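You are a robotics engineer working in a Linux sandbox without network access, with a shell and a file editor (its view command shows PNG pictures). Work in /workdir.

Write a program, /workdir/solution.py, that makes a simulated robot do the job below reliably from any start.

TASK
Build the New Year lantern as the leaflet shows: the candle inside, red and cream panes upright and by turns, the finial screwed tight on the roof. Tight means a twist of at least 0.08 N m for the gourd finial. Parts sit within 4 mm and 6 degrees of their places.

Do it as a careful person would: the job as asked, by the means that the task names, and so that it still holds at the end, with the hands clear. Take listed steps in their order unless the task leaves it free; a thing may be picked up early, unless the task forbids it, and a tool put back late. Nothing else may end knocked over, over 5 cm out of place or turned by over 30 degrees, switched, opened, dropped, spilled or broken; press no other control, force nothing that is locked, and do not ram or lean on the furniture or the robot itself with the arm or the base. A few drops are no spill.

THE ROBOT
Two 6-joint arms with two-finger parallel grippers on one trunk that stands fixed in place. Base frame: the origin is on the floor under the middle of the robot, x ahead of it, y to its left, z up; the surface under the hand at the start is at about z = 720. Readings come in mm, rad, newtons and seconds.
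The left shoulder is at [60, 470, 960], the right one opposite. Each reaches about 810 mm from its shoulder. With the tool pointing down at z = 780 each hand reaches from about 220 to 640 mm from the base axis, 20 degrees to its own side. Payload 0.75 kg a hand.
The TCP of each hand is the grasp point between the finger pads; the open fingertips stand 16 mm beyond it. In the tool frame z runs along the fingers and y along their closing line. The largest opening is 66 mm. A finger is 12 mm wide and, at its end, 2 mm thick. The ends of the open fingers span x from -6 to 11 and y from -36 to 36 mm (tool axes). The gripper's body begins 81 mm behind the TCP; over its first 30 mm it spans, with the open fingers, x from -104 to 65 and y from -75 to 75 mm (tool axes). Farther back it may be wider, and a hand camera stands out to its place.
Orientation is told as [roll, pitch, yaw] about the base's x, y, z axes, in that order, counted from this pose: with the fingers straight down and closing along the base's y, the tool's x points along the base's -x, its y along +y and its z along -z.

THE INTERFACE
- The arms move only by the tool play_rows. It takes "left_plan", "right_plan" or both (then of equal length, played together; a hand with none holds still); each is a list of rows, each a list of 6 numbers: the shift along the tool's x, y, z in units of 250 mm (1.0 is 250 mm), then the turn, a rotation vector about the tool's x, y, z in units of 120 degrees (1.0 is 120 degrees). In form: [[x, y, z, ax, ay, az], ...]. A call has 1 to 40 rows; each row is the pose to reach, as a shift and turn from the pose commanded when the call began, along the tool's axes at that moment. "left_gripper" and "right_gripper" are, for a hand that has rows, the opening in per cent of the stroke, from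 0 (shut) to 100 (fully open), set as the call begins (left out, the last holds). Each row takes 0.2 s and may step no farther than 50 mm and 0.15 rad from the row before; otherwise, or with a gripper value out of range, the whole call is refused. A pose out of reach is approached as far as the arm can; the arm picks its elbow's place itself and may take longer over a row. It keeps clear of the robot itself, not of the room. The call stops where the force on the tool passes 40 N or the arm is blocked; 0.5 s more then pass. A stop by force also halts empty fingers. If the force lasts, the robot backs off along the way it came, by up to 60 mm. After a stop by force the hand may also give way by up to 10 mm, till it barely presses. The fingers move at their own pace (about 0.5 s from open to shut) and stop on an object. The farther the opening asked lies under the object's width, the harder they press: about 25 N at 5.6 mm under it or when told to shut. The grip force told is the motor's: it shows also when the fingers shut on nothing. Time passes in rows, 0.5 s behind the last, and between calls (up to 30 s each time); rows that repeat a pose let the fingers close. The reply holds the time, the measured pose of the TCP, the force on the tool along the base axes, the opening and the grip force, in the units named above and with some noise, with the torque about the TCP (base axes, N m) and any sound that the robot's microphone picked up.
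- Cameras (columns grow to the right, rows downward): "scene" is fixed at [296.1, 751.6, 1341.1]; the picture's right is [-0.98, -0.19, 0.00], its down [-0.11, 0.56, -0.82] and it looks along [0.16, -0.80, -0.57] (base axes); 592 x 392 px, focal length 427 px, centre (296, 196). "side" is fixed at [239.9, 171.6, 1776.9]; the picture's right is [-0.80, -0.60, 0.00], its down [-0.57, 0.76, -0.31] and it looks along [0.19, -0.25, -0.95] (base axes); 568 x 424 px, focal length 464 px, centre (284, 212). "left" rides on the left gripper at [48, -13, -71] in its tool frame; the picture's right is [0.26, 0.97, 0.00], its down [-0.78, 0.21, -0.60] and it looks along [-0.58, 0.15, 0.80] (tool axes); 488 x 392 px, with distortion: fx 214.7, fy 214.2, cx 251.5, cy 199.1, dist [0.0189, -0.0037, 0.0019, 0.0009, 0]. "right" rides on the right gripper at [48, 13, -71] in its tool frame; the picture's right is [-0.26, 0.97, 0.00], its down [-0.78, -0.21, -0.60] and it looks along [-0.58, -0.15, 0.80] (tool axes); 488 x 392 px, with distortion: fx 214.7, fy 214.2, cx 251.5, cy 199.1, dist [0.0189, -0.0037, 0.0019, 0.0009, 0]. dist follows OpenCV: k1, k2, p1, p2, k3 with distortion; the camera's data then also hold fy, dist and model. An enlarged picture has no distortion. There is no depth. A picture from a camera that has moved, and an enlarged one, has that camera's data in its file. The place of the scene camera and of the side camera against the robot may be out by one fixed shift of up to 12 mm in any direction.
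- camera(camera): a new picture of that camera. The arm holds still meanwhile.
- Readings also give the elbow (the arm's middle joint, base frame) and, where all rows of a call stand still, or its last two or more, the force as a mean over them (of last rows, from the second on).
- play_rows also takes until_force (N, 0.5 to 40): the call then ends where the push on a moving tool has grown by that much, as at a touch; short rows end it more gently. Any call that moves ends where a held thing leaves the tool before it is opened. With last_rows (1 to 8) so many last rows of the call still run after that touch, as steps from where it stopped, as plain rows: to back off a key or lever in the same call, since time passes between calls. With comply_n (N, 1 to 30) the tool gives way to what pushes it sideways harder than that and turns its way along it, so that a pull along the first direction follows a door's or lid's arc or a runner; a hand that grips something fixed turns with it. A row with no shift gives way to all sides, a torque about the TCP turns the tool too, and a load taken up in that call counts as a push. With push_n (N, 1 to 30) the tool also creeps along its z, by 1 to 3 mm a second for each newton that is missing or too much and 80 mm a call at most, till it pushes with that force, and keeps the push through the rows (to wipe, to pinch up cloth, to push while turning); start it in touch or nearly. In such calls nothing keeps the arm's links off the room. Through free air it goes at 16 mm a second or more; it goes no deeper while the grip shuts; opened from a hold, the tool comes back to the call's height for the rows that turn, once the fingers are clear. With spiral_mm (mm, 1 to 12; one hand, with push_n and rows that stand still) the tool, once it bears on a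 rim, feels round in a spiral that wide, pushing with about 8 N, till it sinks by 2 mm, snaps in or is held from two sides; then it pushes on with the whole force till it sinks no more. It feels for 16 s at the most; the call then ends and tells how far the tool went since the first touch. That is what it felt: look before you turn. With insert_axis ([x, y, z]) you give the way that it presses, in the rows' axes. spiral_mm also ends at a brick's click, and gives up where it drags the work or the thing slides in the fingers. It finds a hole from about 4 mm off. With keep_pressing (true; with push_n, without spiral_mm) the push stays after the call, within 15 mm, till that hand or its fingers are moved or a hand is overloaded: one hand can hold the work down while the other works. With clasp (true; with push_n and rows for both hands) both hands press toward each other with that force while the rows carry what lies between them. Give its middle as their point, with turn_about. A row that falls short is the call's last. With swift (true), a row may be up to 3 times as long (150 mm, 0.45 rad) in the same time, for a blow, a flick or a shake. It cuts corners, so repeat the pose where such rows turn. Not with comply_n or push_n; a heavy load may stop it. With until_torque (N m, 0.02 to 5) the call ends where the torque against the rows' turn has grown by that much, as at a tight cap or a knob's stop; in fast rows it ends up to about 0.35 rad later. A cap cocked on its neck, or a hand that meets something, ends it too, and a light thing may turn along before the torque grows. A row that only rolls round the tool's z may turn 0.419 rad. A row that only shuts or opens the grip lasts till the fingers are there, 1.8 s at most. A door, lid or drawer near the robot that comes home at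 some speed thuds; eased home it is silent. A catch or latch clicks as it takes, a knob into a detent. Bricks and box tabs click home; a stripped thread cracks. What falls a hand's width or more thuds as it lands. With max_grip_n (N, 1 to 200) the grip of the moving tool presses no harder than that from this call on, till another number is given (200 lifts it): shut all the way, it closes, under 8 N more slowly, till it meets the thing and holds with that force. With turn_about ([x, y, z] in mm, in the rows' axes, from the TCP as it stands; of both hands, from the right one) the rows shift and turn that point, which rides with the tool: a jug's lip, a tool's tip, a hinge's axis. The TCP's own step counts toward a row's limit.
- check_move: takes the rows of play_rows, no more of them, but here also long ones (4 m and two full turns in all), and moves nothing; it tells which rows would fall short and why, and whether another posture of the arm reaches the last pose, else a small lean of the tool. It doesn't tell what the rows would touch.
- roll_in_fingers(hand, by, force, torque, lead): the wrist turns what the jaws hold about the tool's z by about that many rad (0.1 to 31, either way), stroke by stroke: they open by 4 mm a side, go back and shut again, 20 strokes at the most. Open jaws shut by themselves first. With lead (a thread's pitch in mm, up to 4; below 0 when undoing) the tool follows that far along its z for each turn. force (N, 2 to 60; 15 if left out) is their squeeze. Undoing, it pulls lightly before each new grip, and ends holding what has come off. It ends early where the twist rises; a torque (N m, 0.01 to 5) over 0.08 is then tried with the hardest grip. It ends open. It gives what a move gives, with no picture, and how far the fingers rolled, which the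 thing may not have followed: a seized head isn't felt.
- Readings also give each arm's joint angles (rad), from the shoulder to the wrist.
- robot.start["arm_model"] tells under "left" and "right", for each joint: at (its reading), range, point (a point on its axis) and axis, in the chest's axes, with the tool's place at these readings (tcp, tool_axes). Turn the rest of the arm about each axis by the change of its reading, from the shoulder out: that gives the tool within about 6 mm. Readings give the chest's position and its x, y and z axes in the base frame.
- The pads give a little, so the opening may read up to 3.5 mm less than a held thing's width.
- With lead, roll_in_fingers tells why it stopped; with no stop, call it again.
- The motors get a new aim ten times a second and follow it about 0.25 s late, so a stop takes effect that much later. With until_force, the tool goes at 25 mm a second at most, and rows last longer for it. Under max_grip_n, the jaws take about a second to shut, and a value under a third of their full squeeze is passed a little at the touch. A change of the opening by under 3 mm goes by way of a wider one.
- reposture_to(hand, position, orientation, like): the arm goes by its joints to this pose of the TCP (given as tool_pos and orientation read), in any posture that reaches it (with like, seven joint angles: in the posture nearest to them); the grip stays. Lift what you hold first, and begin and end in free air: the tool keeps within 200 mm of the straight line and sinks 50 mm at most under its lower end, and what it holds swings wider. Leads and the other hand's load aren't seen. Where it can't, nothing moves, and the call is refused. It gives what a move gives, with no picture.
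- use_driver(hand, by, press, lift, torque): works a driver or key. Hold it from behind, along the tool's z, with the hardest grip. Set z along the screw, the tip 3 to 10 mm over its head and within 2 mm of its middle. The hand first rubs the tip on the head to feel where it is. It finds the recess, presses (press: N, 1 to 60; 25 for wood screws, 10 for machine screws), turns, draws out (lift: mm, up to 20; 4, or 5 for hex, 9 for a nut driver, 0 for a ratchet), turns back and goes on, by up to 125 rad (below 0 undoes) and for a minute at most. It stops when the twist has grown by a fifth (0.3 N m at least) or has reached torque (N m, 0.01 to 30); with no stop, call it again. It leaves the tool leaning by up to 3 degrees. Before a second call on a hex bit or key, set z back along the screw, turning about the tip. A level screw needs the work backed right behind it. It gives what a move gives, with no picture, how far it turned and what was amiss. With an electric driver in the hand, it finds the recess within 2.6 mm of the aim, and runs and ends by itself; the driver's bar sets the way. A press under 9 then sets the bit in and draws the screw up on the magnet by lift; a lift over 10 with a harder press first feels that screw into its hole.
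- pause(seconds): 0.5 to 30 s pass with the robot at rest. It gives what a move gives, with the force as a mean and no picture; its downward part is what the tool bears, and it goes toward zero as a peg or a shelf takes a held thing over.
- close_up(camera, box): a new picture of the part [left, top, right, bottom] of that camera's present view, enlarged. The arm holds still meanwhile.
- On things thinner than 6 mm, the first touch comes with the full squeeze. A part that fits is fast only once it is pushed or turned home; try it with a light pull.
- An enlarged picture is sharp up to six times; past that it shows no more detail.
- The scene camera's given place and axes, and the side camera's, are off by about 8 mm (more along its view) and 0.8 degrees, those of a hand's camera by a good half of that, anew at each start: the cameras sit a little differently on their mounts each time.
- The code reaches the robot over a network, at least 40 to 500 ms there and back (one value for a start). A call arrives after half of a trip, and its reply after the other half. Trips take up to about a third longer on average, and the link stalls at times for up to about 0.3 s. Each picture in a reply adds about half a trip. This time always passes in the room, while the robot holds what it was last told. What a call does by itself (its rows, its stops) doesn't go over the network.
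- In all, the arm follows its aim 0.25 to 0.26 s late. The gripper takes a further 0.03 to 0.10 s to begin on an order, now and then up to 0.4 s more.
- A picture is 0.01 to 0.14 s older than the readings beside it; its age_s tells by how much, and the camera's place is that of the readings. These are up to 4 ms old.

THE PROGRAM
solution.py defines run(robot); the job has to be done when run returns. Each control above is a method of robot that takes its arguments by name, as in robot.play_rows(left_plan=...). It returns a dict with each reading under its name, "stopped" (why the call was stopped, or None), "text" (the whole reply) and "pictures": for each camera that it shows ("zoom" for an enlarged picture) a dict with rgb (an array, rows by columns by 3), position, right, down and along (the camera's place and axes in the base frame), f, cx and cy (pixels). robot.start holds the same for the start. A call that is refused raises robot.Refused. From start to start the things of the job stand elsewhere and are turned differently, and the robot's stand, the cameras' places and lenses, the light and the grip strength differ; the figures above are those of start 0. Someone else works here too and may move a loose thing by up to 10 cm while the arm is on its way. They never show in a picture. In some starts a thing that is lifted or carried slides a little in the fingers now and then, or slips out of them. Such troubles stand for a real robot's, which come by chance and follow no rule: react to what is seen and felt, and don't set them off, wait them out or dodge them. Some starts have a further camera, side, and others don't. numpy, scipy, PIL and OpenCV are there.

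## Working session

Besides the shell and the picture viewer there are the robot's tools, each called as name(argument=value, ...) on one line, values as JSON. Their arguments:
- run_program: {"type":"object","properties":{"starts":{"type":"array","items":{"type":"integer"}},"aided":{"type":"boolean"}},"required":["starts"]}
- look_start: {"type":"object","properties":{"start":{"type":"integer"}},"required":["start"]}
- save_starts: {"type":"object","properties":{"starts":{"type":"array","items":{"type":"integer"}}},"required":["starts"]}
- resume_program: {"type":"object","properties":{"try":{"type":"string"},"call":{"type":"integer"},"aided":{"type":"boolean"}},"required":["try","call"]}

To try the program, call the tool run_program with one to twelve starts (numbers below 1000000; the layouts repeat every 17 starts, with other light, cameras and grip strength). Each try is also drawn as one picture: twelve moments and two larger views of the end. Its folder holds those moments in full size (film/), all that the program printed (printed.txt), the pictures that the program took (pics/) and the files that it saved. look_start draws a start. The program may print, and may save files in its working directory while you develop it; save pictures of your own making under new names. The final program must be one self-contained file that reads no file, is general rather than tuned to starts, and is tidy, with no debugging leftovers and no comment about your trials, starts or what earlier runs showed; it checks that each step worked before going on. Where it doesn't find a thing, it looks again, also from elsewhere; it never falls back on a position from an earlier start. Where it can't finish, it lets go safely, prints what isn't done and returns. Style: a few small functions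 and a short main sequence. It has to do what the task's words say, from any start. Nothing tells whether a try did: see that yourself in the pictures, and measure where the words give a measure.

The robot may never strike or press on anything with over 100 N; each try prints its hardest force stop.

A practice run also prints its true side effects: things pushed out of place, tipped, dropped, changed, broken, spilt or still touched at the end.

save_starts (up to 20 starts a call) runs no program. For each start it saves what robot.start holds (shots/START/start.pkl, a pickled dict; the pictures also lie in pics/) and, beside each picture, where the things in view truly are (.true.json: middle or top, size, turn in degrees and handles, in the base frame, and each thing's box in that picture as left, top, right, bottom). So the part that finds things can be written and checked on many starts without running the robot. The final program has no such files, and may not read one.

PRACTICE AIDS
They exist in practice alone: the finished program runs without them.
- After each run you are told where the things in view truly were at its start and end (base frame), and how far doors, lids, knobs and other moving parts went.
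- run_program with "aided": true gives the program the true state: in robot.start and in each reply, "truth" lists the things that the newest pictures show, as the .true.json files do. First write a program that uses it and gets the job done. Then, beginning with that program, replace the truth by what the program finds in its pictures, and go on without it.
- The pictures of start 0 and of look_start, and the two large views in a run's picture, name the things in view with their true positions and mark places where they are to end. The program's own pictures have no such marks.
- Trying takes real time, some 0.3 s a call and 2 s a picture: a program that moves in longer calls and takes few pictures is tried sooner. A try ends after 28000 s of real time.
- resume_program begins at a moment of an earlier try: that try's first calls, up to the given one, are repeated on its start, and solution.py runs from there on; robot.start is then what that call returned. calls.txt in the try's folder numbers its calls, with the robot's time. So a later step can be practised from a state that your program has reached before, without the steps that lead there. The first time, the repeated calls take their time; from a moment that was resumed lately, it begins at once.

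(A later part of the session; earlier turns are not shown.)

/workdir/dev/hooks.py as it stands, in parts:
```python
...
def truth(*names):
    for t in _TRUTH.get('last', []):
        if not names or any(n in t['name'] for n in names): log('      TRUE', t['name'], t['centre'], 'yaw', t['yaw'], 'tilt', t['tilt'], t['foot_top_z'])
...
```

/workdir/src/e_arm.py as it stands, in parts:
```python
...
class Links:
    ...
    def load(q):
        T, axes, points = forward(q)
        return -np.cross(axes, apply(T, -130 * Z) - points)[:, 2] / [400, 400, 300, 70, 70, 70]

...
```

```bash
cd /workdir && grep -n "" runs/021_start4/log.txt | sed -n '/^[0-9]*:\[116 /,$p' | cut -c1-260 | grep -v "move [lr]" | head -120
```

```text
190:[116 219 393]   travel r [ 492. -181.  884.] err [ 0.3 -0.3  4.2] [-0.4  0.3  0.1] q [ 0.58  0.84  1.01  0.03  1.27 -0.96] cpu 0.1
191:[117 219 395]     measure r cream pane13 score 0.81 amount 212 f 596 moved [ 0.3  1.2 -0.2] [ 0.6 -1.1 -0. ] sd [2.5 2.3 2.9] [1.6 1.7 1.2]
193:[119 222 399]     measure r cream pane13 score 0.66 amount 360 f 483 moved [-0.2 -0.3 -0.4] [-0.2 -0.  -0. ] sd [0.6 1.2 1. ] [0.5 0.3 0.3]
194:[119 222 399]    steer r cream pane13 True before [0.5 1.1 0.1] [-0.1  0.2 -0.1] after [ 0.5  0.9 -0.2] [-0.1  0.1 -0.1]
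195:[119 222 399]   steered True
196:[120 224 402]   grip r 0 width 3.8 force 32.7 moved [-0.4 -0.6 -0.9] [0. 0. 0.]
198:[122 226 409]     measure r cream pane13 score 0.68 amount 247 f 452 moved [0.4 0.6 0.5] [ 0.3 -0.3 -0.3] sd [0.8 4.4 1.6] [2.3 0.4 0.7]
199:[122 226 409]   lifted cream pane13 True pad in thing [  0.07  -0.09 105.58] lean 3.0
201:[123 230 415]   travel r [ 349.  -96. 1011.] err [ 0.3 -0.6 -2.2] [ 0.1 -0.2 -0.1] q [ 0.89  0.59  0.98  0.06  1.57 -0.15] cpu 0.0
202:[124 230 416]     measure r base0 score 0.88 amount 800 f 440 moved [0.6 0.1 0.4] [ 0. -0. -0.] sd [1.  1.1 1. ] [0.2 0.2 0.2]
203:[124 230 416]     measure r cream pane13 score 0.73 amount 247 f 440 moved [-0.2 -0.2  0.6] [ 0.   0.1 -0.2] sd [1.  5.9 2.3] [3.  0.5 0.9]
204:[125 230 418]     measure l base0 score 0.74 amount 1552 f 317 moved [ 0.5 -0.8 -1.2] [ 0. -0.  0.] sd [0.4 0.6 0.7] [0.1 0.1 0.1]
205:[125 230 418]     measure l cream pane13 score 0.82 amount 677 f 317 moved [ 0.7  0.  -2.2] [-0.1  0.1  0. ] sd [1.  0.7 1.4] [0.3 0.2 0.4]
206:[127 236 428]     measure r base0 score 0.80 amount 369 f 494 moved [ 0.1 -0.5 -0. ] [-0.   0.  -0.1] sd [0.6 0.6 0.8] [0.2 0.2 0.2]
207:[127 236 428]     measure r cream pane13 score 0.69 amount 249 f 494 moved [-0.2 -0.1  0.5] [ 0.   0.1 -0.1] sd [0.3 0.4 0.7] [0.2 0.2 0.3]
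208:[128 236 430]     measure l base0 score 0.77 amount 1550 f 465 moved [ 0.2 -0.3 -0.9] [ 0. -0.  0.] sd [0.3 0.6 0.7] [0.1 0.1 0.1]
209:[128 236 430]     measure l cream pane13 score 0.76 amount 503 f 465 moved [ 0.4 -0.2 -0.7] [ 0.1 -0.   0.1] sd [0.9 0.6 0.8] [0.2 0.2 0.3]
210:[128 236 430]    steer r base0 True before [-1.  -1.5  6.9] [-0.2  0.   0. ] after [-1.4 -1.2  6.9] [-0.1  0.1  0.1]
214:[132 242 439]     measure r base0 score 0.82 amount 359 f 494 moved [ 0.1  0.1 -0.1] [ 0.  0. -0.] sd [0.3 0.3 0.7] [0.2 0.1 0.1]
215:[132 242 439]     measure r cream pane13 score 0.68 amount 249 f 494 moved [-0.1 -0.1  0.3] [ 0.  0. -0.] sd [0.2 0.3 0.6] [0.2 0.1 0.2]
216:[133 242 441]     measure l base0 score 0.77 amount 1544 f 474 moved [ 0.3 -0.4 -0.9] [ 0. -0.  0.] sd [0.3 0.6 0.7] [0.1 0.1 0.1]
217:[133 242 441]     measure l cream pane13 score 0.78 amount 471 f 474 moved [ 0.4 -0.2 -0.4] [0. 0. 0.] sd [0.9 0.5 0.7] [0.2 0.2 0.2]
218:[133 242 441]    steer r base0 True before [-0.5 -0.2  0.8] [-0.   0.1  0. ] after [-0.6 -0.2  0.9] [0.  0.1 0. ]
219:[133 242 441]   steered True
222:[135 247 450]   pressed True [ 0.1 -0.9  0.1] [ 0. -0.  0.] force [-3.5, -4.5, -1.1]
223:[135 247 450] MODE 0 cream pane13 out 1.0
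224:[135 247 450]   release at [ 0.1 -0.9  0.1] [ 0. -0.  0.]
225:[136 249 451]   grip r 22 width 21.8 force 0.1 moved [-0.3 -0.1 -0.2] [0. 0. 0.]
227:[138 252 456]     measure r base0 score 0.81 amount 382 f 632 moved [0.4 0.3 0. ] [ 0.  -0.  -0.1] sd [0.5 0.6 0.7] [0.2 0.2 0.2]
228:[138 252 456]     measure r cream pane13 score 0.79 amount 362 f 632 moved [-0.7 -0.7  0.5] [ 0.2  3.7 -0.1] sd [0.7 0.8 1.2] [1.5 1.5 0.7]
229:[139 252 457]     measure l base0 score 0.78 amount 1545 f 500 moved [ 0.1 -0.4 -0.8] [0.  0.  0.1] sd [0.4 0.7 0.7] [0.1 0.1 0.2]
230:[139 252 457]     measure l cream pane13 score 0.79 amount 493 f 500 moved [ 0.2 -0.2 -0.1] [-0.  0.  0.] sd [1.  0.6 1. ] [0.2 0.2 0.2]
231:[139 252 457]   left False [-0.6 -0.7  0.3] [ 0.2  3.7 -0.1] middle [ 3.37 -0.93  0.16]
232:[139 252 457] PANE 0 cream pane13 foot -0.6 z 0.3 lean 3.7 middle 3.4
233:[139 252 457]       TRUE cream lantern pane [350.0, -100.0, 802.0] yaw -119.0 tilt 4 [740.0, 864.0]
234:[139 252 457] TAKE cream pane11 at [ 444.48 -348.36  724.93] cost 0.29
235:[139 252 457]   plan r tilt 0 z 106 q [ 0.32  0.52  1.71 -0.02  0.86 -1.23] goal [241.41 -38.98 739.67] [ 1.17  0.72  1.31 -0.    1.11  0.11]
236:[140 256 462]   travel r [ 437. -346.  884.] err [ 1.4 -0.3  0.3] [-0.1  0.3 -0.1] q [ 0.31  0.43  1.67  0.03  0.99 -1.23] cpu 0.0
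237:[141 256 463]     measure r cream pane11 score 0.67 amount 277 f 628 moved [0.8 0.3 0.1] [-0.  -0.3 -0.2] sd [1.5 1.3 1.3] [1.3 1.3 1.1]
239:[143 260 468]     measure r cream pane11 score 0.58 amount 312 f 486 moved [-0.8  0.1 -0.5] [-0.1  0.1 -0. ] sd [0.6 0.9 0.9] [0.4 0.2 0.2]
240:[143 260 468]    steer r cream pane11 True before [-0.5  1.2 -0.7] [-0.2 -0.  -0.1] after [-0.4  0.6 -1.1] [-0.1 -0.1 -0.1]
241:[143 260 468]   steered True
242:[144 262 471]   grip r 0 width 3.8 force 33.0 moved [ 0.1 -0.8 -0.2] [ 0.3  0.1 -0.1]
244:[146 264 476]     measure r cream pane11 score 0.66 amount 252 f 452 moved [ 0.  -0.2 -0. ] [ 0.3 -0.1 -0.4] sd [0.8 4.4 1.6] [2.3 0.4 0.7]
245:[146 264 476]   lifted cream pane11 True pad in thing [  0.13   0.82 106.04] lean 3.2
246:[147 270 485]   travel r [ 244.  -36. 1012.] err [-1.1 -2.   0.7] [0.3 0.1 0.1] q [1.15 0.6  0.97 0.05 1.57 0.11] cpu 0.1
247:[148 270 486]     measure r base0 score 0.21 amount 1015 f 440 moved [ 0.8 -0.6  0.1] [-0.1 -0.1  0.1] sd [0.9 1.  1. ] [0.2 0.2 0.2]
248:[148 270 487]     measure r cream pane11 score 0.81 amount 197 f 440 moved [ 2.5 -1.9  0.4] [-1.1 -1.4  0.4] sd [1.  5.9 2.3] [3.  0.5 0.9]
249:[149 270 489]     measure l base0 score 0.27 amount 1546 f 336 moved [-0.4  0.4  0.4] [ 0. -0.  0.] sd [0.4 0.6 0.7] [0.1 0.1 0.1]
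250:[149 270 489]     measure l cream pane11 score 0.79 amount 640 f 336 moved [ 0.5 -0.6 -2.2] [-0.5  0.2  0.2] sd [0.9 1.  1.4] [0.3 0.2 0.4]
251:[150 270 492]     measure l base0 score 0.38 amount 1543 f 337 moved [-15.6  -6.8   0.1] [-0. -0. -6.] sd [6.  6.  0.7] [0.1 0.1 3. ]
252:[150 270 492]     measure l cream pane11 score 0.79 amount 642 f 337 moved [ 0.2 -0.3 -0.1] [-0.1  0.1  0.1] sd [0.7 0.7 0.5] [0.2 0.2 0.3]
253:[151 270 494]     measure r base0 score 0.33 amount 945 f 492 moved [-12.3  11.9  -0.1] [-0.   0.   0.7] sd [6.  6.1 1. ] [0.2 0.2 3. ]
254:[151 270 495]     measure r cream pane11 score 0.71 amount 246 f 492 moved [-0.   0.1  0.3] [ 0. -0. -0.] sd [0.3 0.4 0.7] [0.2 0.2 0.3]
255:[152 270 498]     measure l base0 score 0.39 amount 1539 f 337 moved [-14.8  -7.2  -0.3] [-0.  -0.  -7.4] sd [8.5 8.5 0.7] [0.1 0.1 4.2]
256:[152 270 498]     measure l cream pane11 score 0.79 amount 642 f 337 moved [ 0.1 -0.3 -0.1] [-0.1  0.1  0.1] sd [0.7 0.6 0.4] [0.2 0.2 0.2]
257:[153 270 500]     measure r base0 score 0.34 amount 1024 f 492 moved [-15.7  21.2  -0.7] [ 0.   0.  -5.5] sd [8.5 8.5 1. ] [0.2 0.2 4.2]
258:[153 270 501]     measure r cream pane11 score 0.71 amount 249 f 492 moved [-0.1  0.1  0.3] [ 0.  0. -0.] sd [0.2 0.4 0.7] [0.2 0.1 0.2]
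259:[153 270 501] FAILED Traceback (most recent call last):
260:  File "solution.py", line 1619, in logged
261:    try: step()
262:         ~~~~^^
263:  File "solution.py", line 1700, in panes
264:    self.persist(lambda arm, thing: place_pane(self, arm, thing, seat, (n + i) % 4), self.right, thing)
265:    ~~~~~~~~~~~~^^^^^^^^^^^^^^^^^^^^^^^^^^^^^^^^^^^^^^^^^^^^^^^^^^^^^^^^^^^^^^^^^^^^^^^^^^^^^^^^^^^^^^^
266:  File "solution.py", line 1119, in persist
267:    if not any(self.attempt(action, arm, thing, *details) for _ in range(7)):
268:           ~~~^^^^^^^^^^^^^^^^^^^^^^^^^^^^^^^^^^^^^^^^^^^^^^^^^^^^^^^^^^^^^^
269:  File "solution.py", line 1119, in <genexpr>
270:    if not any(self.attempt(action, arm, thing, *details) for _ in range(7)):
271:               ~~~~~~~~~~~~^^^^^^^^^^^^^^^^^^^^^^^^^^^^^^
272:  File "solution.py", line 1535, in <lambda>
273:    setattr(cls, name, lambda *a, **k: f(old, *a, **k))
274:                                       ~^^^^^^^^^^^^^^
275:  File "solution.py", line 1646, in _
276:    return old(s, act, arm, thing, *a)
277:  File "solution.py", line 1111, in attempt
278:    return action(arm, thing, *details)
279:  File "solution.py", line 1643, in act
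280:    try: return action(*a)
281:                ~~~~~~^^^^
282:  File "solution.py", line 1700, in <lambda>
283:    self.persist(lambda arm, thing: place_pane(self, arm, thing, seat, (n + i) % 4), self.right, thing)
284:                                    ~~~~~~~~~~^^^^^^^^^^^^^^^^^^^^^^^^^^^^^^^^^^^^^
285:  File "solution.py", line 1670, in place_pane
286:    place = self.bring(arm, host, seat)
287:  File "solution.py", line 1254, in bring
288:    self.watch(arm, host)
289:    ~~~~~~~~~~^^^^^^^^^^^
290:  File "solution.py", line 1244, in watch
291:    raise Trouble('the %s is not where it should be' % (host if arm.held in seen else arm.held).kind.name)
292:<run_path>.Trouble: the base is not where it should be
293:
294:[153 270 501] STATE saved 153
295:[154 281 515]   travel r [ 439. -345.  887.] err [ 0.4  0.3 -1.4] [ 0. -0.  0.] q [ 0.29  0.44  1.65  0.07  1.02 -1.26] cpu 0.1
296:[155 281 516]     measure r cream pane11 score 0.71 amount 265 f 438 moved [-2.7 -1.3  0.2] [-0.4  1.4 -0.7] sd [1.  6.  2.1] [3.  0.5 0.8]
299:[158 289 527]   grip r 22 width 21.8 force 0.0 moved [ 0.3 -0.1 -0.1] [-0.  -0.  -0.1]
301:[159 291 531] STATE saved 159
302:[160 291 532] AUDIT panes base [292.0, -63.0, 739.0] -117.0 [('red pane', 56.0, 802.0, 4), ('red pane', 60.2, 802.0, 0), ('cream pane', 25.5, 801.0, 42)]
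303:[160 291 532]    thing base0 [294.  -69.  745.5] foot 719.7 yaw 0.6 lean 0.1
304:[160 291 532]    thing candle1 [520.5 267.6 761.1] foot 724.6 yaw -0.0 lean 0.2
305:[160 291 532]    thing post2 [448.8 342.6 800.8] foot 728.8 yaw 0.0 lean 0.2
306:[160 291 532]    thing post3 [448.5 382.2 801.4] foot 729.4 yaw -0.0 lean 0.3
307:[160 291 532]    thing post4 [448.7 461.1 801.3] foot 729.3 yaw -0.0 lean 0.4
308:[160 291 532]    thing post5 [449.3 263.  800.4] foot 728.4 yaw 0.0 lean 0.2
309:[160 291 532]    thing post6 [449.4 302.7 800.4] foot 728.4 yaw 0.0 lean 0.2
310:[160 291 532]    thing post7 [448.7 421.5 801.5] foot 729.5 yaw -0.0 lean 0.4
311:[160 291 532]    thing red pane8 [292.7  -7.7 802. ] foot 740.0 yaw -89.4 lean 0.6
312:[160 291 532]    thing red pane9 [347.7 -36.9 802.3] foot 740.4 yaw -149.4 lean 2.0
313:[160 291 532]    thing red pane10 [ 494.  -348.7  786.3] foot 724.4 yaw -0.2 lean 2.1
314:[160 291 532]    thing cream pane11 [ 441.6 -348.1  786.7] foot 724.8 yaw -0.3 lean 2.9
315:[160 291 532]    thing cream pane12 [ 494.7 -266.7  786.6] foot 724.6 yaw -0.4 lean 2.6
316:[160 291 532]    thing cream pane13 [ 349.4 -101.2  801.8] foot 739.9 yaw -29.5 lean 3.8
317:[160 291 532]    thing crown14 [709.8 400.7 738. ] foot 729.1 yaw 19.0 lean 8.2
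318:[160 291 532]    thing roof15 [ 641.9 -328.7  765.2] foot 724.7 yaw 16.4 lean 0.3
319:[160 291 532]    MISSING finial16
```

```bash
cd /workdir && grep -n "" runs/021_start16/log.txt | sed -n '/PANE 3/,$p' | cut -c1-240 | grep -v "move [lr]" | head -130
```

```text
186:[113 200 368] PANE 3 red pane8 foot -0.3 z 0.2 lean -0.5 middle -0.8
187:[113 200 368]       TRUE red lantern pane [349.0, -53.0, 802.0] yaw -75.0 tilt 1 [740.0, 864.0]
188:[113 200 368] TAKE cream pane13 at [ 496.61 -188.63  724.96] cost 0.28
189:[113 200 368]   plan r tilt 0 z 106 q [ 0.6   0.87  1.1  -0.04  1.14 -0.94] goal [249.51 -28.94 739.35] [ 1.16  0.76  1.24 -0.01  1.14  0.39]
191:[114 204 371]   travel r [ 489. -185.  884.] err [2.5 1.5 0.3] [-0.3  0.  -0.2] q [ 0.61  0.8   1.08 -0.04  1.2  -0.92] cpu 0.0
192:[115 204 373]     measure r cream pane13 score 0.70 amount 333 f 593 moved [-0.   0.5  0.6] [ 0.1 -0.1  0.1] sd [1.6 1.5 1.5] [1.3 1.3 1.1]
194:[117 207 379]     measure r cream pane13 score 0.66 amount 353 f 457 moved [-0.1 -0.6  0.1] [-0.1  0.   0.1] sd [0.4 0.6 0.8] [0.3 0.2 0.2]
195:[117 207 379]    steer r cream pane13 True before [ 0.7  0.2 -1. ] [-0.1  0.1 -0. ] after [ 0.4  0.1 -1. ] [-0.1 -0.   0. ]
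196:[117 207 379]   steered True
197:[118 209 382]   grip r 0 width 3.7 force 32.9 moved [-0.6 -0.3  0.1] [ 0.1 -0.2  0. ]
199:[120 212 388]     measure r cream pane13 score 0.64 amount 199 f 421 moved [ 0.4 -0.1  0.2] [ 0.  -0.4 -0.3] sd [0.8 4.4 1.6] [2.3 0.4 0.7]
200:[120 212 388]   lifted cream pane13 True pad in thing [  0.18   0.1  105.81] lean 3.1
201:[121 216 396]   travel r [ 252.  -26. 1011.] err [0.9 1.1 0.4] [-0.2 -0.  -0. ] q [ 1.18  0.65  0.91 -0.01  1.56  0.41] cpu 0.1
202:[122 216 398]     measure r base0 score 0.16 amount 1081 f 408 moved [ 0.8  1.4 -0.2] [ 0.2 -0.1 -0.1] sd [0.9 0.9 1. ] [0.2 0.2 0.2]
203:[122 216 398]     measure r cream pane13 score 0.65 amount 197 f 408 moved [0.3 0.5 0.9] [ 0.4 -0.2 -0.6] sd [1.  5.9 2.3] [3.  0.5 0.9]
204:[123 216 401]     measure l base0 score 0.27 amount 1675 f 341 moved [0.1 0.4 0.2] [-0.  0. -0.] sd [0.3 0.7 0.7] [0.1 0.1 0.1]
205:[123 216 402]     measure l cream pane13 score 0.84 amount 679 f 341 moved [ 0.5 -0.2 -2.1] [-0.2  0.1  0.1] sd [0.9 0.8 1.4] [0.3 0.3 0.5]
206:[124 216 404]     measure l base0 score 0.45 amount 1754 f 339 moved [19.6 17.   0.1] [-0.  -0.   9.1] sd [6.  6.  0.7] [0.1 0.1 3. ]
207:[124 216 404]     measure l cream pane13 score 0.84 amount 679 f 339 moved [ 0.3 -0.1 -0.1] [-0.  0.  0.] sd [0.8 0.4 0.4] [0.2 0.2 0.4]
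208:[125 216 407]     measure r base0 score 0.38 amount 979 f 459 moved [-0.4 -0.1 -0.2] [-0.   0.1  0.1] sd [0.7 0.8 1. ] [0.2 0.2 0.2]
209:[125 216 407]     measure r cream pane13 score 0.60 amount 198 f 459 moved [0.  0.1 0.2] [ 0.1  0.  -0.1] sd [0.3 0.4 0.7] [0.2 0.2 0.4]
211:[128 228 424]     measure r base0 score 0.53 amount 610 f 462 moved [-0.3 -0.3 -0.2] [-0.  0.  0.] sd [0.7 0.7 0.8] [0.2 0.2 0.2]
212:[128 228 424]     measure r cream pane13 score 0.57 amount 198 f 462 moved [-0.2  0.1  0.2] [ 0.1  0.1 -0. ] sd [0.2 0.3 0.6] [0.2 0.2 0.3]
213:[129 228 427]     measure l base0 score 0.35 amount 1142 f 649 moved [-0.3 -0.5 -0.6] [-0.  -0.   0.2] sd [0.4 0.6 0.7] [0.1 0.1 0.2]
214:[129 228 427]     measure l cream pane13 score 0.79 amount 563 f 649 moved [ 0.1 -0.6 -0.8] [-0.1 -0.   0.3] sd [0.6 0.5 0.8] [0.2 0.2 0.3]
215:[129 228 427]    steer r base0 True before [ 0.3 -1.9  6.3] [-0.1  0.2 -0.2] after [-0.  -1.7  6.2] [-0.1  0.2  0. ]
217:[131 231 432]     measure r base0 score 0.53 amount 585 f 462 moved [-0.1  0.  -0.1] [0. 0. 0.] sd [0.3 0.3 0.6] [0.1 0.1 0.2]
218:[131 231 432]     measure r cream pane13 score 0.57 amount 199 f 462 moved [-0.1  0.1  0.2] [ 0.   0.1 -0. ] sd [0.2 0.3 0.6] [0.1 0.1 0.2]
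219:[132 231 434]     measure l base0 score 0.34 amount 1101 f 674 moved [-0.  -0.1 -0.2] [0.  0.  0.1] sd [0.3 0.6 0.7] [0.1 0.1 0.2]
220:[132 231 435]     measure l cream pane13 score 0.78 amount 554 f 674 moved [ 0.2 -0.4 -0.5] [-0.1  0.   0.1] sd [0.6 0.4 0.8] [0.2 0.2 0.2]
221:[132 231 435]    steer r base0 True before [ 0.4 -0.7 -0.5] [-0.1 -0.   0. ] after [ 0.4 -0.6 -0.5] [-0.2 -0.   0.1]
222:[132 231 435]   steered True
224:[133 234 439]   pressed False [-0.6  1.7 18.9] [ 0.4  0.1 -0. ] force [4.1, 8.9, 9.5]
226:[135 236 443]     measure l base0 score 0.37 amount 1166 f 611 moved [ 0.  -0.6 -0.3] [ 0.  -0.   0.4] sd [0.6 0.8 0.7] [0.1 0.1 0.3]
227:[135 236 443]     measure l cream pane13 score 0.80 amount 559 f 611 moved [-0.4 -2.2 -0.1] [-1.1  0.2  0.5] sd [1.1 5.9 2.1] [3.  0.5 0.8]
228:[136 236 446]     measure r base0 score 0.51 amount 654 f 452 moved [-0.3 -0.2 -0.5] [0.  0.  0.1] sd [0.6 0.6 0.6] [0.1 0.1 0.3]
229:[136 236 446]     measure r cream pane13 score 0.61 amount 209 f 452 moved [-0.2 -0.2  0.3] [-0.1 -0.  -0. ] sd [0.4 0.4 0.7] [0.2 0.2 0.4]
231:[138 239 451]     measure r base0 score 0.53 amount 609 f 452 moved [ 0.  -0.3 -0. ] [-0. -0.  0.] sd [0.3 0.3 0.6] [0.1 0.1 0.2]
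232:[138 239 451]     measure r cream pane13 score 0.60 amount 209 f 452 moved [-0.2 -0.2  0.3] [-0.1  0.1 -0. ] sd [0.3 0.3 0.6] [0.2 0.2 0.3]
233:[139 239 453]     measure l base0 score 0.34 amount 1098 f 674 moved [ 0.  -0.3 -0.3] [0.  0.  0.1] sd [0.4 0.6 0.7] [0.1 0.1 0.2]
234:[139 239 453]     measure l cream pane13 score 0.82 amount 556 f 674 moved [-0.4  0.2 -0.2] [0.  0.1 0.1] sd [0.6 0.4 0.8] [0.2 0.2 0.3]
235:[139 239 453]    steer r base0 True before [-0.1  0.7 -0.3] [ 0.   0.  -0.1] after [-0.5  0.7 -0.6] [ 0.   0.1 -0. ]
236:[139 239 453]   steered True
238:[140 242 457]   pressed False [-1.4  2.1 18.6] [ 0.5  0.3 -0. ] force [2.9, 8.7, 9.1]
240:[142 244 462]     measure l base0 score 0.37 amount 1119 f 618 moved [-0.5 -1.2 -1. ] [ 0.  -0.   0.2] sd [0.6 0.8 0.7] [0.1 0.1 0.4]
241:[142 244 462]     measure l cream pane13 score 0.82 amount 554 f 618 moved [ 0.3 -2.1  0.4] [-1.1 -0.1  0.2] sd [1.1 6.  2.1] [3.  0.5 0.8]
242:[143 244 464]     measure r base0 score 0.49 amount 694 f 443 moved [-0.1  0.1 -0.5] [0.  0.  0.1] sd [0.6 0.6 0.6] [0.1 0.1 0.3]
243:[143 244 464]     measure r cream pane13 score 0.61 amount 218 f 443 moved [-0.1 -0.2  0.2] [-0.1 -0.  -0.1] sd [0.4 0.4 0.7] [0.2 0.2 0.4]
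245:[145 247 469]     measure r base0 score 0.53 amount 635 f 445 moved [ 0.4 -0.3  0. ] [-0. -0.  0.] sd [0.3 0.3 0.6] [0.1 0.1 0.2]
246:[145 247 469]     measure r cream pane13 score 0.62 amount 218 f 445 moved [-0.3 -0.1  0.2] [-0.   0.1 -0. ] sd [0.3 0.3 0.6] [0.2 0.2 0.3]
247:[146 247 471]     measure l base0 score 0.35 amount 1078 f 678 moved [-0.3 -0.9 -0.7] [ 0.  -0.   0.1] sd [0.4 0.6 0.7] [0.1 0.1 0.2]
248:[146 247 471]     measure l cream pane13 score 0.81 amount 553 f 678 moved [-0.3  0.1 -0.1] [-0.   0.1  0. ] sd [0.6 0.4 0.8] [0.2 0.2 0.3]
249:[146 247 471]    steer r base0 True before [-0.2 -0.1  0.3] [ 0.1 -0.2 -0.1] after [-0.6 -0.4  0.2] [ 0.  -0.  -0.1]
250:[146 247 471]   steered True
252:[147 251 476]   pressed False [-1.6  3.  19.1] [ 0.7  0.2 -0.1] force [-2.8, -6.1, 2.9]
254:[149 253 481]     measure l base0 score 0.36 amount 1121 f 622 moved [-0.1 -0.7 -0.3] [ 0.  -0.   0.3] sd [0.6 0.8 0.7] [0.1 0.1 0.4]
255:[149 253 481]     measure l cream pane13 score 0.81 amount 549 f 622 moved [ 0.1 -3.3  0.1] [-1.7  0.   0. ] sd [1.1 5.9 2.1] [3.  0.5 0.8]
256:[150 253 483]     measure r base0 score 0.51 amount 714 f 433 moved [ 0.3 -0.1 -0.1] [ 0.   0.  -0.1] sd [0.6 0.6 0.6] [0.1 0.1 0.3]
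257:[150 253 483]     measure r cream pane13 score 0.62 amount 232 f 433 moved [ 0.1 -0.2  0.1] [-0.1 -0.1 -0.1] sd [0.4 0.4 0.7] [0.2 0.2 0.4]
259:[152 256 488]     measure r base0 score 0.53 amount 680 f 433 moved [-0.3  0.2 -0.2] [0. 0. 0.] sd [0.3 0.3 0.6] [0.1 0.1 0.2]
260:[152 256 489]     measure r cream pane13 score 0.64 amount 231 f 433 moved [-0.2 -0.1  0.2] [-0.   0.1 -0. ] sd [0.3 0.3 0.6] [0.2 0.2 0.3]
261:[153 256 491]     measure l base0 score 0.34 amount 1095 f 674 moved [-0.2 -0.4 -0.3] [ 0.  -0.   0.1] sd [0.4 0.6 0.7] [0.1 0.1 0.2]
262:[153 256 491]     measure l cream pane13 score 0.81 amount 551 f 674 moved [-0.1  0.1  0.1] [0.  0.1 0.1] sd [0.6 0.4 0.8] [0.2 0.2 0.3]
263:[153 256 491]    steer r base0 True before [ 0.9 -1.1 -0.8] [-0.1 -0.  -0.1] after [ 1.  -0.9 -0.6] [-0.1  0.  -0.1]
264:[153 256 491]   steered True
266:[154 259 496]   pressed False [-0.3  1.7 18.9] [ 0.6  0.1 -0.2] force [-1.6, -4.8, 4.4]
268:[156 261 501]     measure l base0 score 0.36 amount 1129 f 618 moved [-0.2 -0.8 -0.4] [ 0.  -0.   0.4] sd [0.6 0.8 0.7] [0.1 0.1 0.4]
269:[156 261 501]     measure l cream pane13 score 0.82 amount 552 f 618 moved [ 0.3 -2.6  0.2] [-1.4 -0.1  0.1] sd [1.1 5.9 2.1] [3.  0.5 0.8]
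270:[157 261 504]     measure r base0 score 0.52 amount 765 f 425 moved [-0.1 -0.  -0.4] [0.  0.  0.1] sd [0.6 0.6 0.6] [0.1 0.1 0.3]
271:[157 261 504]     measure r cream pane13 score 0.65 amount 237 f 425 moved [-0.  -0.1  0.1] [-0.  -0.  -0.1] sd [0.4 0.4 0.7] [0.2 0.2 0.4]
272:[157 261 504] FAILED Traceback (most recent call last):
273:  File "solution.py", line 1619, in logged
274:    try: step()
275:         ~~~~^^
276:  File "solution.py", line 1700, in panes
277:    self.persist(lambda arm, thing: place_pane(self, arm, thing, seat, (n + i) % 4), self.right, thing)
278:    ~~~~~~~~~~~~^^^^^^^^^^^^^^^^^^^^^^^^^^^^^^^^^^^^^^^^^^^^^^^^^^^^^^^^^^^^^^^^^^^^^^^^^^^^^^^^^^^^^^^
279:  File "solution.py", line 1119, in persist
280:    if not any(self.attempt(action, arm, thing, *details) for _ in range(7)):
281:           ~~~^^^^^^^^^^^^^^^^^^^^^^^^^^^^^^^^^^^^^^^^^^^^^^^^^^^^^^^^^^^^^^
282:  File "solution.py", line 1119, in <genexpr>
283:    if not any(self.attempt(action, arm, thing, *details) for _ in range(7)):
284:               ~~~~~~~~~~~~^^^^^^^^^^^^^^^^^^^^^^^^^^^^^^
285:  File "solution.py", line 1535, in <lambda>
286:    setattr(cls, name, lambda *a, **k: f(old, *a, **k))
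287:                                       ~^^^^^^^^^^^^^^
288:  File "solution.py", line 1646, in _
289:    return old(s, act, arm, thing, *a)
290:  File "solution.py", line 1111, in attempt
291:    return action(arm, thing, *details)
292:  File "solution.py", line 1643, in act
293:    try: return action(*a)
294:                ~~~~~~^^^^
295:  File "solution.py", line 1700, in <lambda>
296:    self.persist(lambda arm, thing: place_pane(self, arm, thing, seat, (n + i) % 4), self.right, thing)
297:                                    ~~~~~~~~~~^^^^^^^^^^^^^^^^^^^^^^^^^^^^^^^^^^^^^
298:  File "solution.py", line 1671, in place_pane
299:    self.set_in(arm, host, place)
300:    ~~~~~~~~~~~^^^^^^^^^^^^^^^^^^
301:  File "solution.py", line 1271, in set_in
302:    raise Trouble('the %s does not go in' % arm.held.kind.name)
303:<run_path>.Trouble: the cream pane does not go in
304:
305:[157 261 504] STATE saved 157
306:[158 267 513]   travel r [ 491. -186.  887.] err [-1.5 -1.1  1. ] [-0.1  0.1  0.1] q [ 0.58  0.78  1.1   0.04  1.15 -0.98] cpu 0.1
307:[159 267 514]     measure r cream pane13 score 0.67 amount 235 f 383 moved [0.2 0.3 0.5] [ 0.2 -0.1 -0.2] sd [1.  5.9 2.1] [3.  0.5 0.8]
313:[165 279 532]   grip r 22 width 21.8 force 0.1 moved [-0.2 -0.3  0.2] [ 0.2 -0.   0. ]
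315:[166 281 535] STATE saved 166
316:[167 281 536] AUDIT panes base [293.0, -43.0, 739.0] -175.0 [('red pane', 64.2, 802.0, 4), ('red pane', 60.2, 802.0, 0)]
317:[167 281 536]    thing base0 [294.1 -45.8 745.2] foot 719.4 yaw 54.0 lean 0.1
318:[167 281 536]    thing candle1 [524.  264.5 760.2] foot 723.7 yaw 0.0 lean 0.1
319:[167 281 536]    thing post2 [451.8 301.1 799.6] foot 727.6 yaw -0.0 lean 0.3
320:[167 281 536]    thing post3 [451.6 261.4 799.2] foot 727.2 yaw -0.0 lean 0.3
321:[167 281 536]    thing post4 [453.3 458.6 800.3] foot 728.3 yaw -0.0 lean 0.5
322:[167 281 536]    thing post5 [452.1 340.5 799.9] foot 727.9 yaw 0.0 lean 0.3
323:[167 281 536]    thing post6 [452.1 379.9 800.4] foot 728.4 yaw -0.0 lean 0.4
324:[167 281 536]    thing post7 [453.  419.3 800. ] foot 728.0 yaw -0.0 lean 0.4
325:[167 281 536]    thing red pane8 [348.8 -21.5 801.6] foot 739.6 yaw 23.8 lean 0.4
326:[167 281 536]    thing red pane9 [301.1  13.7 801.7] foot 739.8 yaw -96.1 lean 1.6
327:[167 281 536]    thing red pane10 [ 491.5 -351.8  787.2] foot 725.3 yaw -0.9 lean 2.2
328:[167 281 536]    thing cream pane11 [ 438.8 -351.2  787.5] foot 725.6 yaw -0.8 lean 2.9
329:[167 281 536]    thing cream pane12 [ 493.1 -269.9  787.4] foot 725.5 yaw -1.0 lean 2.7
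330:[167 281 536]    thing cream pane13 [ 493.5 -188.4  787.4] foot 725.4 yaw -0.8 lean 2.7
331:[167 281 536]    thing crown14 [610.3 388.6 740.3] foot 731.3 yaw 29.2 lean 0.2
332:[167 281 536]    thing roof15 [ 624.2 -313.9  765.6] foot 725.1 yaw 13.4 lean 0.0
333:[167 281 536]    MISSING finial16
```

```bash
cd /workdir && python3 - <<'E'
import pickle
for s,lo,hi in ((4,136,160),(16,110,126)):
    f=open(f'runs/021_start{s}/truth.pkl','rb')
    print('== start',s)
    while True:
        try: n,c,t=pickle.load(f)
        except EOFError: break
        if lo<=n<=hi:
            print(n,round(c),[(x['name'].replace('lantern ',''),x['centre'],x['yaw'],x['tilt']) for x in t if x['centre'][0]<400 and ('base' in x['name'] or 'pane' in x['name'])])
E
sed -n 144,150p runs/021_start4/calls.txt | cut -c1-200; cat runs/021_start4/printed.txt; ls runs/021_start4 runs/021_start4/film
```

```text
== start 4
136 249 [('base', [295.0, -68.0, 739.0], -119.0, 0), ('red pane', [348.0, -35.0, 802.0], 121.0, 2), ('red pane', [293.0, -8.0, 802.0], -179.0, 0), ('cream pane', [350.0, -100.0, 802.0], -119.0, 4)]
137 252 [('base', [295.0, -68.0, 739.0], -119.0, 0), ('red pane', [348.0, -35.0, 802.0], 121.0, 2), ('red pane', [293.0, -8.0, 802.0], -179.0, 0), ('cream pane', [350.0, -100.0, 802.0], -119.0, 4)]
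138 252 [('base', [295.0, -68.0, 739.0], -119.0, 0), ('red pane', [348.0, -35.0, 802.0], 121.0, 2), ('red pane', [293.0, -8.0, 802.0], -179.0, 0), ('cream pane', [350.0, -100.0, 802.0], -119.0, 4)]
139 252 [('base', [295.0, -68.0, 739.0], -119.0, 0), ('red pane', [348.0, -35.0, 802.0], 121.0, 2), ('red pane', [293.0, -8.0, 802.0], -179.0, 0), ('cream pane', [350.0, -100.0, 802.0], -119.0, 4)]
140 256 [('base', [295.0, -68.0, 739.0], -119.0, 0), ('red pane', [348.0, -35.0, 802.0], 121.0, 2), ('red pane', [293.0, -8.0, 802.0], -179.0, 0), ('cream pane', [350.0, -100.0, 802.0], -119.0, 4)]
141 256 [('base', [295.0, -68.0, 739.0], -119.0, 0), ('red pane', [348.0, -35.0, 802.0], 121.0, 2), ('red pane', [293.0, -8.0, 802.0], -179.0, 0), ('cream pane', [350.0, -100.0, 802.0], -119.0, 4)]
142 260 [('base', [295.0, -68.0, 739.0], -119.0, 0), ('red pane', [348.0, -35.0, 802.0], 121.0, 2), ('red pane', [293.0, -8.0, 802.0], -179.0, 0), ('cream pane', [350.0, -100.0, 802.0], -119.0, 4)]
143 260 [('base', [295.0, -68.0, 739.0], -119.0, 0), ('red pane', [348.0, -35.0, 802.0], 121.0, 2), ('red pane', [293.0, -8.0, 802.0], -179.0, 0), ('cream pane', [350.0, -100.0, 802.0], -119.0, 4)]
144 262 [('base', [295.0, -68.0, 739.0], -119.0, 0), ('red pane', [348.0, -35.0, 802.0], 121.0, 2), ('red pane', [293.0, -8.0, 802.0], -179.0, 0), ('cream pane', [350.0, -100.0, 802.0], -119.0, 4)]
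145 264 [('base', [295.0, -68.0, 739.0], -119.0, 0), ('red pane', [348.0, -35.0, 802.0], 121.0, 2), ('red pane', [293.0, -8.0, 802.0], -179.0, 0), ('cream pane', [350.0, -100.0, 802.0], -119.0, 4)]
146 264 [('base', [295.0, -68.0, 739.0], -119.0, 0), ('red pane', [348.0, -35.0, 802.0], 121.0, 2), ('red pane', [293.0, -8.0, 802.0], -179.0, 0), ('cream pane', [350.0, -100.0, 802.0], -119.0, 4)]
147 270 [('base', [270.0, -52.0, 776.0], -116.0, 38), ('red pane', [277.0, 0.0, 843.0], 118.0, 40), ('cream pane', [245.0, -40.0, 956.0], -119.0, 3), ('red pane', [237.0, 27.0, 806.0], -170.0, 40), ('cream pane', [273.0, -54.0, 859.0], -117.0, 45)]
148 270 [('base', [270.0, -52.0, 776.0], -116.0, 37), ('red pane', [277.0, 0.0, 843.0], 118.0, 40), ('cream pane', [245.0, -40.0, 956.0], -119.0, 3), ('red pane', [237.0, 27.0, 806.0], -170.0, 40), ('cream pane', [273.0, -54.0, 859.0], -117.0, 45)]
149 270 [('base', [270.0, -52.0, 776.0], -116.0, 37), ('red pane', [277.0, 0.0, 843.0], 118.0, 40), ('cream pane', [245.0, -40.0, 956.0], -119.0, 3), ('red pane', [237.0, 27.0, 806.0], -170.0, 40), ('cream pane', [273.0, -54.0, 859.0], -117.0, 45)]
150 270 [('base', [270.0, -52.0, 776.0], -116.0, 37), ('red pane', [277.0, 0.0, 843.0], 118.0, 40), ('cream pane', [245.0, -40.0, 956.0], -119.0, 3), ('red pane', [237.0, 27.0, 806.0], -170.0, 40), ('cream pane', [273.0, -54.0, 859.0], -117.0, 45)]
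151 270 [('base', [270.0, -52.0, 776.0], -116.0, 37), ('red pane', [277.0, 0.0, 843.0], 118.0, 40), ('cream pane', [245.0, -40.0, 956.0], -119.0, 2), ('red pane', [237.0, 27.0, 806.0], -170.0, 40), ('cream pane', [273.0, -54.0, 859.0], -117.0, 45)]
152 270 [('base', [270.0, -52.0, 776.0], -116.0, 37), ('red pane', [277.0, 0.0, 843.0], 118.0, 40), ('cream pane', [245.0, -40.0, 956.0], -119.0, 2), ('red pane', [237.0, 27.0, 806.0], -170.0, 40), ('cream pane', [273.0, -54.0, 859.0], -117.0, 45)]
153 270 [('base', [270.0, -52.0, 776.0], -116.0, 37), ('red pane', [277.0, 0.0, 843.0], 118.0, 40), ('cream pane', [245.0, -40.0, 956.0], -119.0, 2), ('red pane', [237.0, 27.0, 806.0], -170.0, 40), ('cream pane', [273.0, -54.0, 859.0], -117.0, 45)]
154 281 [('base', [292.0, -63.0, 739.0], -117.0, 0), ('red pane', [338.0, -31.0, 802.0], 123.0, 4), ('red pane', [287.0, -3.0, 802.0], -177.0, 0), ('cream pane', [317.0, -58.0, 801.0], -126.0, 42)]
155 281 [('base', [292.0, -63.0, 739.0], -117.0, 0), ('red pane', [338.0, -31.0, 802.0], 123.0, 4), ('red pane', [287.0, -3.0, 802.0], -177.0, 0), ('cream pane', [317.0, -58.0, 801.0], -126.0, 42)]
156 284 [('base', [292.0, -63.0, 739.0], -117.0, 0), ('red pane', [338.0, -31.0, 802.0], 123.0, 4), ('red pane', [287.0, -3.0, 802.0], -177.0, 0), ('cream pane', [317.0, -58.0, 801.0], -126.0, 42)]
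157 287 [('base', [292.0, -63.0, 739.0], -117.0, 0), ('red pane', [338.0, -31.0, 802.0], 123.0, 4), ('red pane', [287.0, -3.0, 802.0], -177.0, 0), ('cream pane', [317.0, -58.0, 801.0], -126.0, 42)]
158 289 [('base', [292.0, -63.0, 739.0], -117.0, 0), ('red pane', [338.0, -31.0, 802.0], 123.0, 4), ('red pane', [287.0, -3.0, 802.0], -177.0, 0), ('cream pane', [317.0, -58.0, 801.0], -126.0, 42)]
159 291 [('base', [292.0, -63.0, 739.0], -117.0, 0), ('red pane', [338.0, -31.0, 802.0], 123.0, 4), ('red pane', [287.0, -3.0, 802.0], -177.0, 0), ('cream pane', [317.0, -58.0, 801.0], -126.0, 42)]
160 291 [('base', [292.0, -63.0, 739.0], -117.0, 0), ('red pane', [338.0, -31.0, 802.0], 123.0, 4), ('red pane', [287.0, -3.0, 802.0], -177.0, 0), ('cream pane', [317.0, -58.0, 801.0], -126.0, 42)]
== start 16
110 197 [('base', [291.0, -69.0, 739.0], 165.0, 0), ('red pane', [308.0, -11.0, 802.0], 165.0, 0), ('red pane', [349.0, -53.0, 802.0], -75.0, 1)]
111 200 [('base', [291.0, -69.0, 739.0], 165.0, 0), ('red pane', [308.0, -11.0, 802.0], 165.0, 0), ('red pane', [349.0, -53.0, 802.0], -75.0, 1)]
112 200 [('base', [291.0, -69.0, 739.0], 165.0, 0), ('red pane', [308.0, -11.0, 802.0], 165.0, 0), ('red pane', [349.0, -53.0, 802.0], -75.0, 1)]
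113 200 [('base', [291.0, -69.0, 739.0], 165.0, 0), ('red pane', [308.0, -11.0, 802.0], 165.0, 0), ('red pane', [349.0, -53.0, 802.0], -75.0, 1)]
114 204 [('base', [291.0, -69.0, 739.0], 165.0, 0), ('red pane', [308.0, -11.0, 802.0], 165.0, 0), ('red pane', [349.0, -53.0, 802.0], -75.0, 1)]
115 204 [('base', [291.0, -69.0, 739.0], 165.0, 0), ('red pane', [308.0, -11.0, 802.0], 165.0, 0), ('red pane', [349.0, -53.0, 802.0], -75.0, 1)]
116 207 [('base', [291.0, -69.0, 739.0], 165.0, 0), ('red pane', [308.0, -11.0, 802.0], 165.0, 0), ('red pane', [349.0, -53.0, 802.0], -75.0, 1)]
117 207 [('base', [291.0, -69.0, 739.0], 165.0, 0), ('red pane', [308.0, -11.0, 802.0], 165.0, 0), ('red pane', [349.0, -53.0, 802.0], -75.0, 1)]
118 209 [('base', [291.0, -69.0, 739.0], 165.0, 0), ('red pane', [308.0, -11.0, 802.0], 165.0, 0), ('red pane', [349.0, -53.0, 802.0], -75.0, 1)]
119 212 [('base', [291.0, -69.0, 739.0], 165.0, 0), ('red pane', [308.0, -11.0, 802.0], 165.0, 0), ('red pane', [349.0, -53.0, 802.0], -75.0, 1)]
120 212 [('base', [291.0, -69.0, 739.0], 165.0, 0), ('red pane', [308.0, -11.0, 802.0], 165.0, 0), ('red pane', [349.0, -53.0, 802.0], -75.0, 1)]
121 216 [('base', [293.0, -43.0, 739.0], -175.0, 0), ('red pane', [288.0, 21.0, 802.0], -175.0, 4), ('red pane', [338.0, -10.0, 802.0], -55.0, 4), ('cream pane', [247.0, -26.0, 956.0], -134.0, 0)]
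122 216 [('base', [293.0, -43.0, 739.0], -175.0, 0), ('red pane', [288.0, 21.0, 802.0], -175.0, 4), ('red pane', [338.0, -10.0, 802.0], -55.0, 4), ('cream pane', [247.0, -26.0, 956.0], -134.0, 0)]
123 216 [('base', [293.0, -43.0, 739.0], -175.0, 0), ('red pane', [288.0, 21.0, 802.0], -175.0, 4), ('red pane', [338.0, -10.0, 802.0], -55.0, 4), ('cream pane', [247.0, -26.0, 956.0], -134.0, 0)]
124 216 [('base', [293.0, -43.0, 739.0], -175.0, 0), ('red pane', [288.0, 21.0, 802.0], -175.0, 4), ('red pane', [338.0, -10.0, 802.0], -55.0, 4), ('cream pane', [247.0, -26.0, 956.0], -134.0, 0)]
125 216 [('base', [293.0, -43.0, 739.0], -175.0, 0), ('red pane', [288.0, 21.0, 802.0], -175.0, 4), ('red pane', [338.0, -10.0, 802.0], -55.0, 4), ('cream pane', [247.0, -26.0, 956.0], -134.0, 0)]
126 222 [('base', [293.0, -43.0, 739.0], -175.0, 0), ('red pane', [288.0, 21.0, 802.0], -175.0, 4), ('red pane', [338.0, -10.0, 802.0], -55.0, 4), ('cream pane', [244.0, -8.0, 954.0], -125.0, 0)]
144 261.5 s play_rows
145 264.1 s play_rows
146 264.3 s close_up
147 269.5 s play_rows
148 269.7 s close_up
149 270.4 s close_up
150 271.1 s close_up
panes: the base is not where it should be
runs/021_start4:
calls.txt
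film
film.png
fits.pkl
log.txt
moves.pkl
ov
pics
printed.txt
solution.py
state_14.pkl
state_153.pkl
state_159.pkl
state_23.pkl
state_33.pkl
state_41.pkl
state_47.pkl
state_62.pkl
state_7.pkl
truth.pkl

runs/021_start4/film:
00_0s.png
01_19s.png
02_40s.png
03_65s.png
04_80s.png
05_101s.png
06_120s.png
07_145s.png
08_184s.png
09_230s.png
10_274s.png
11_292s.png
```

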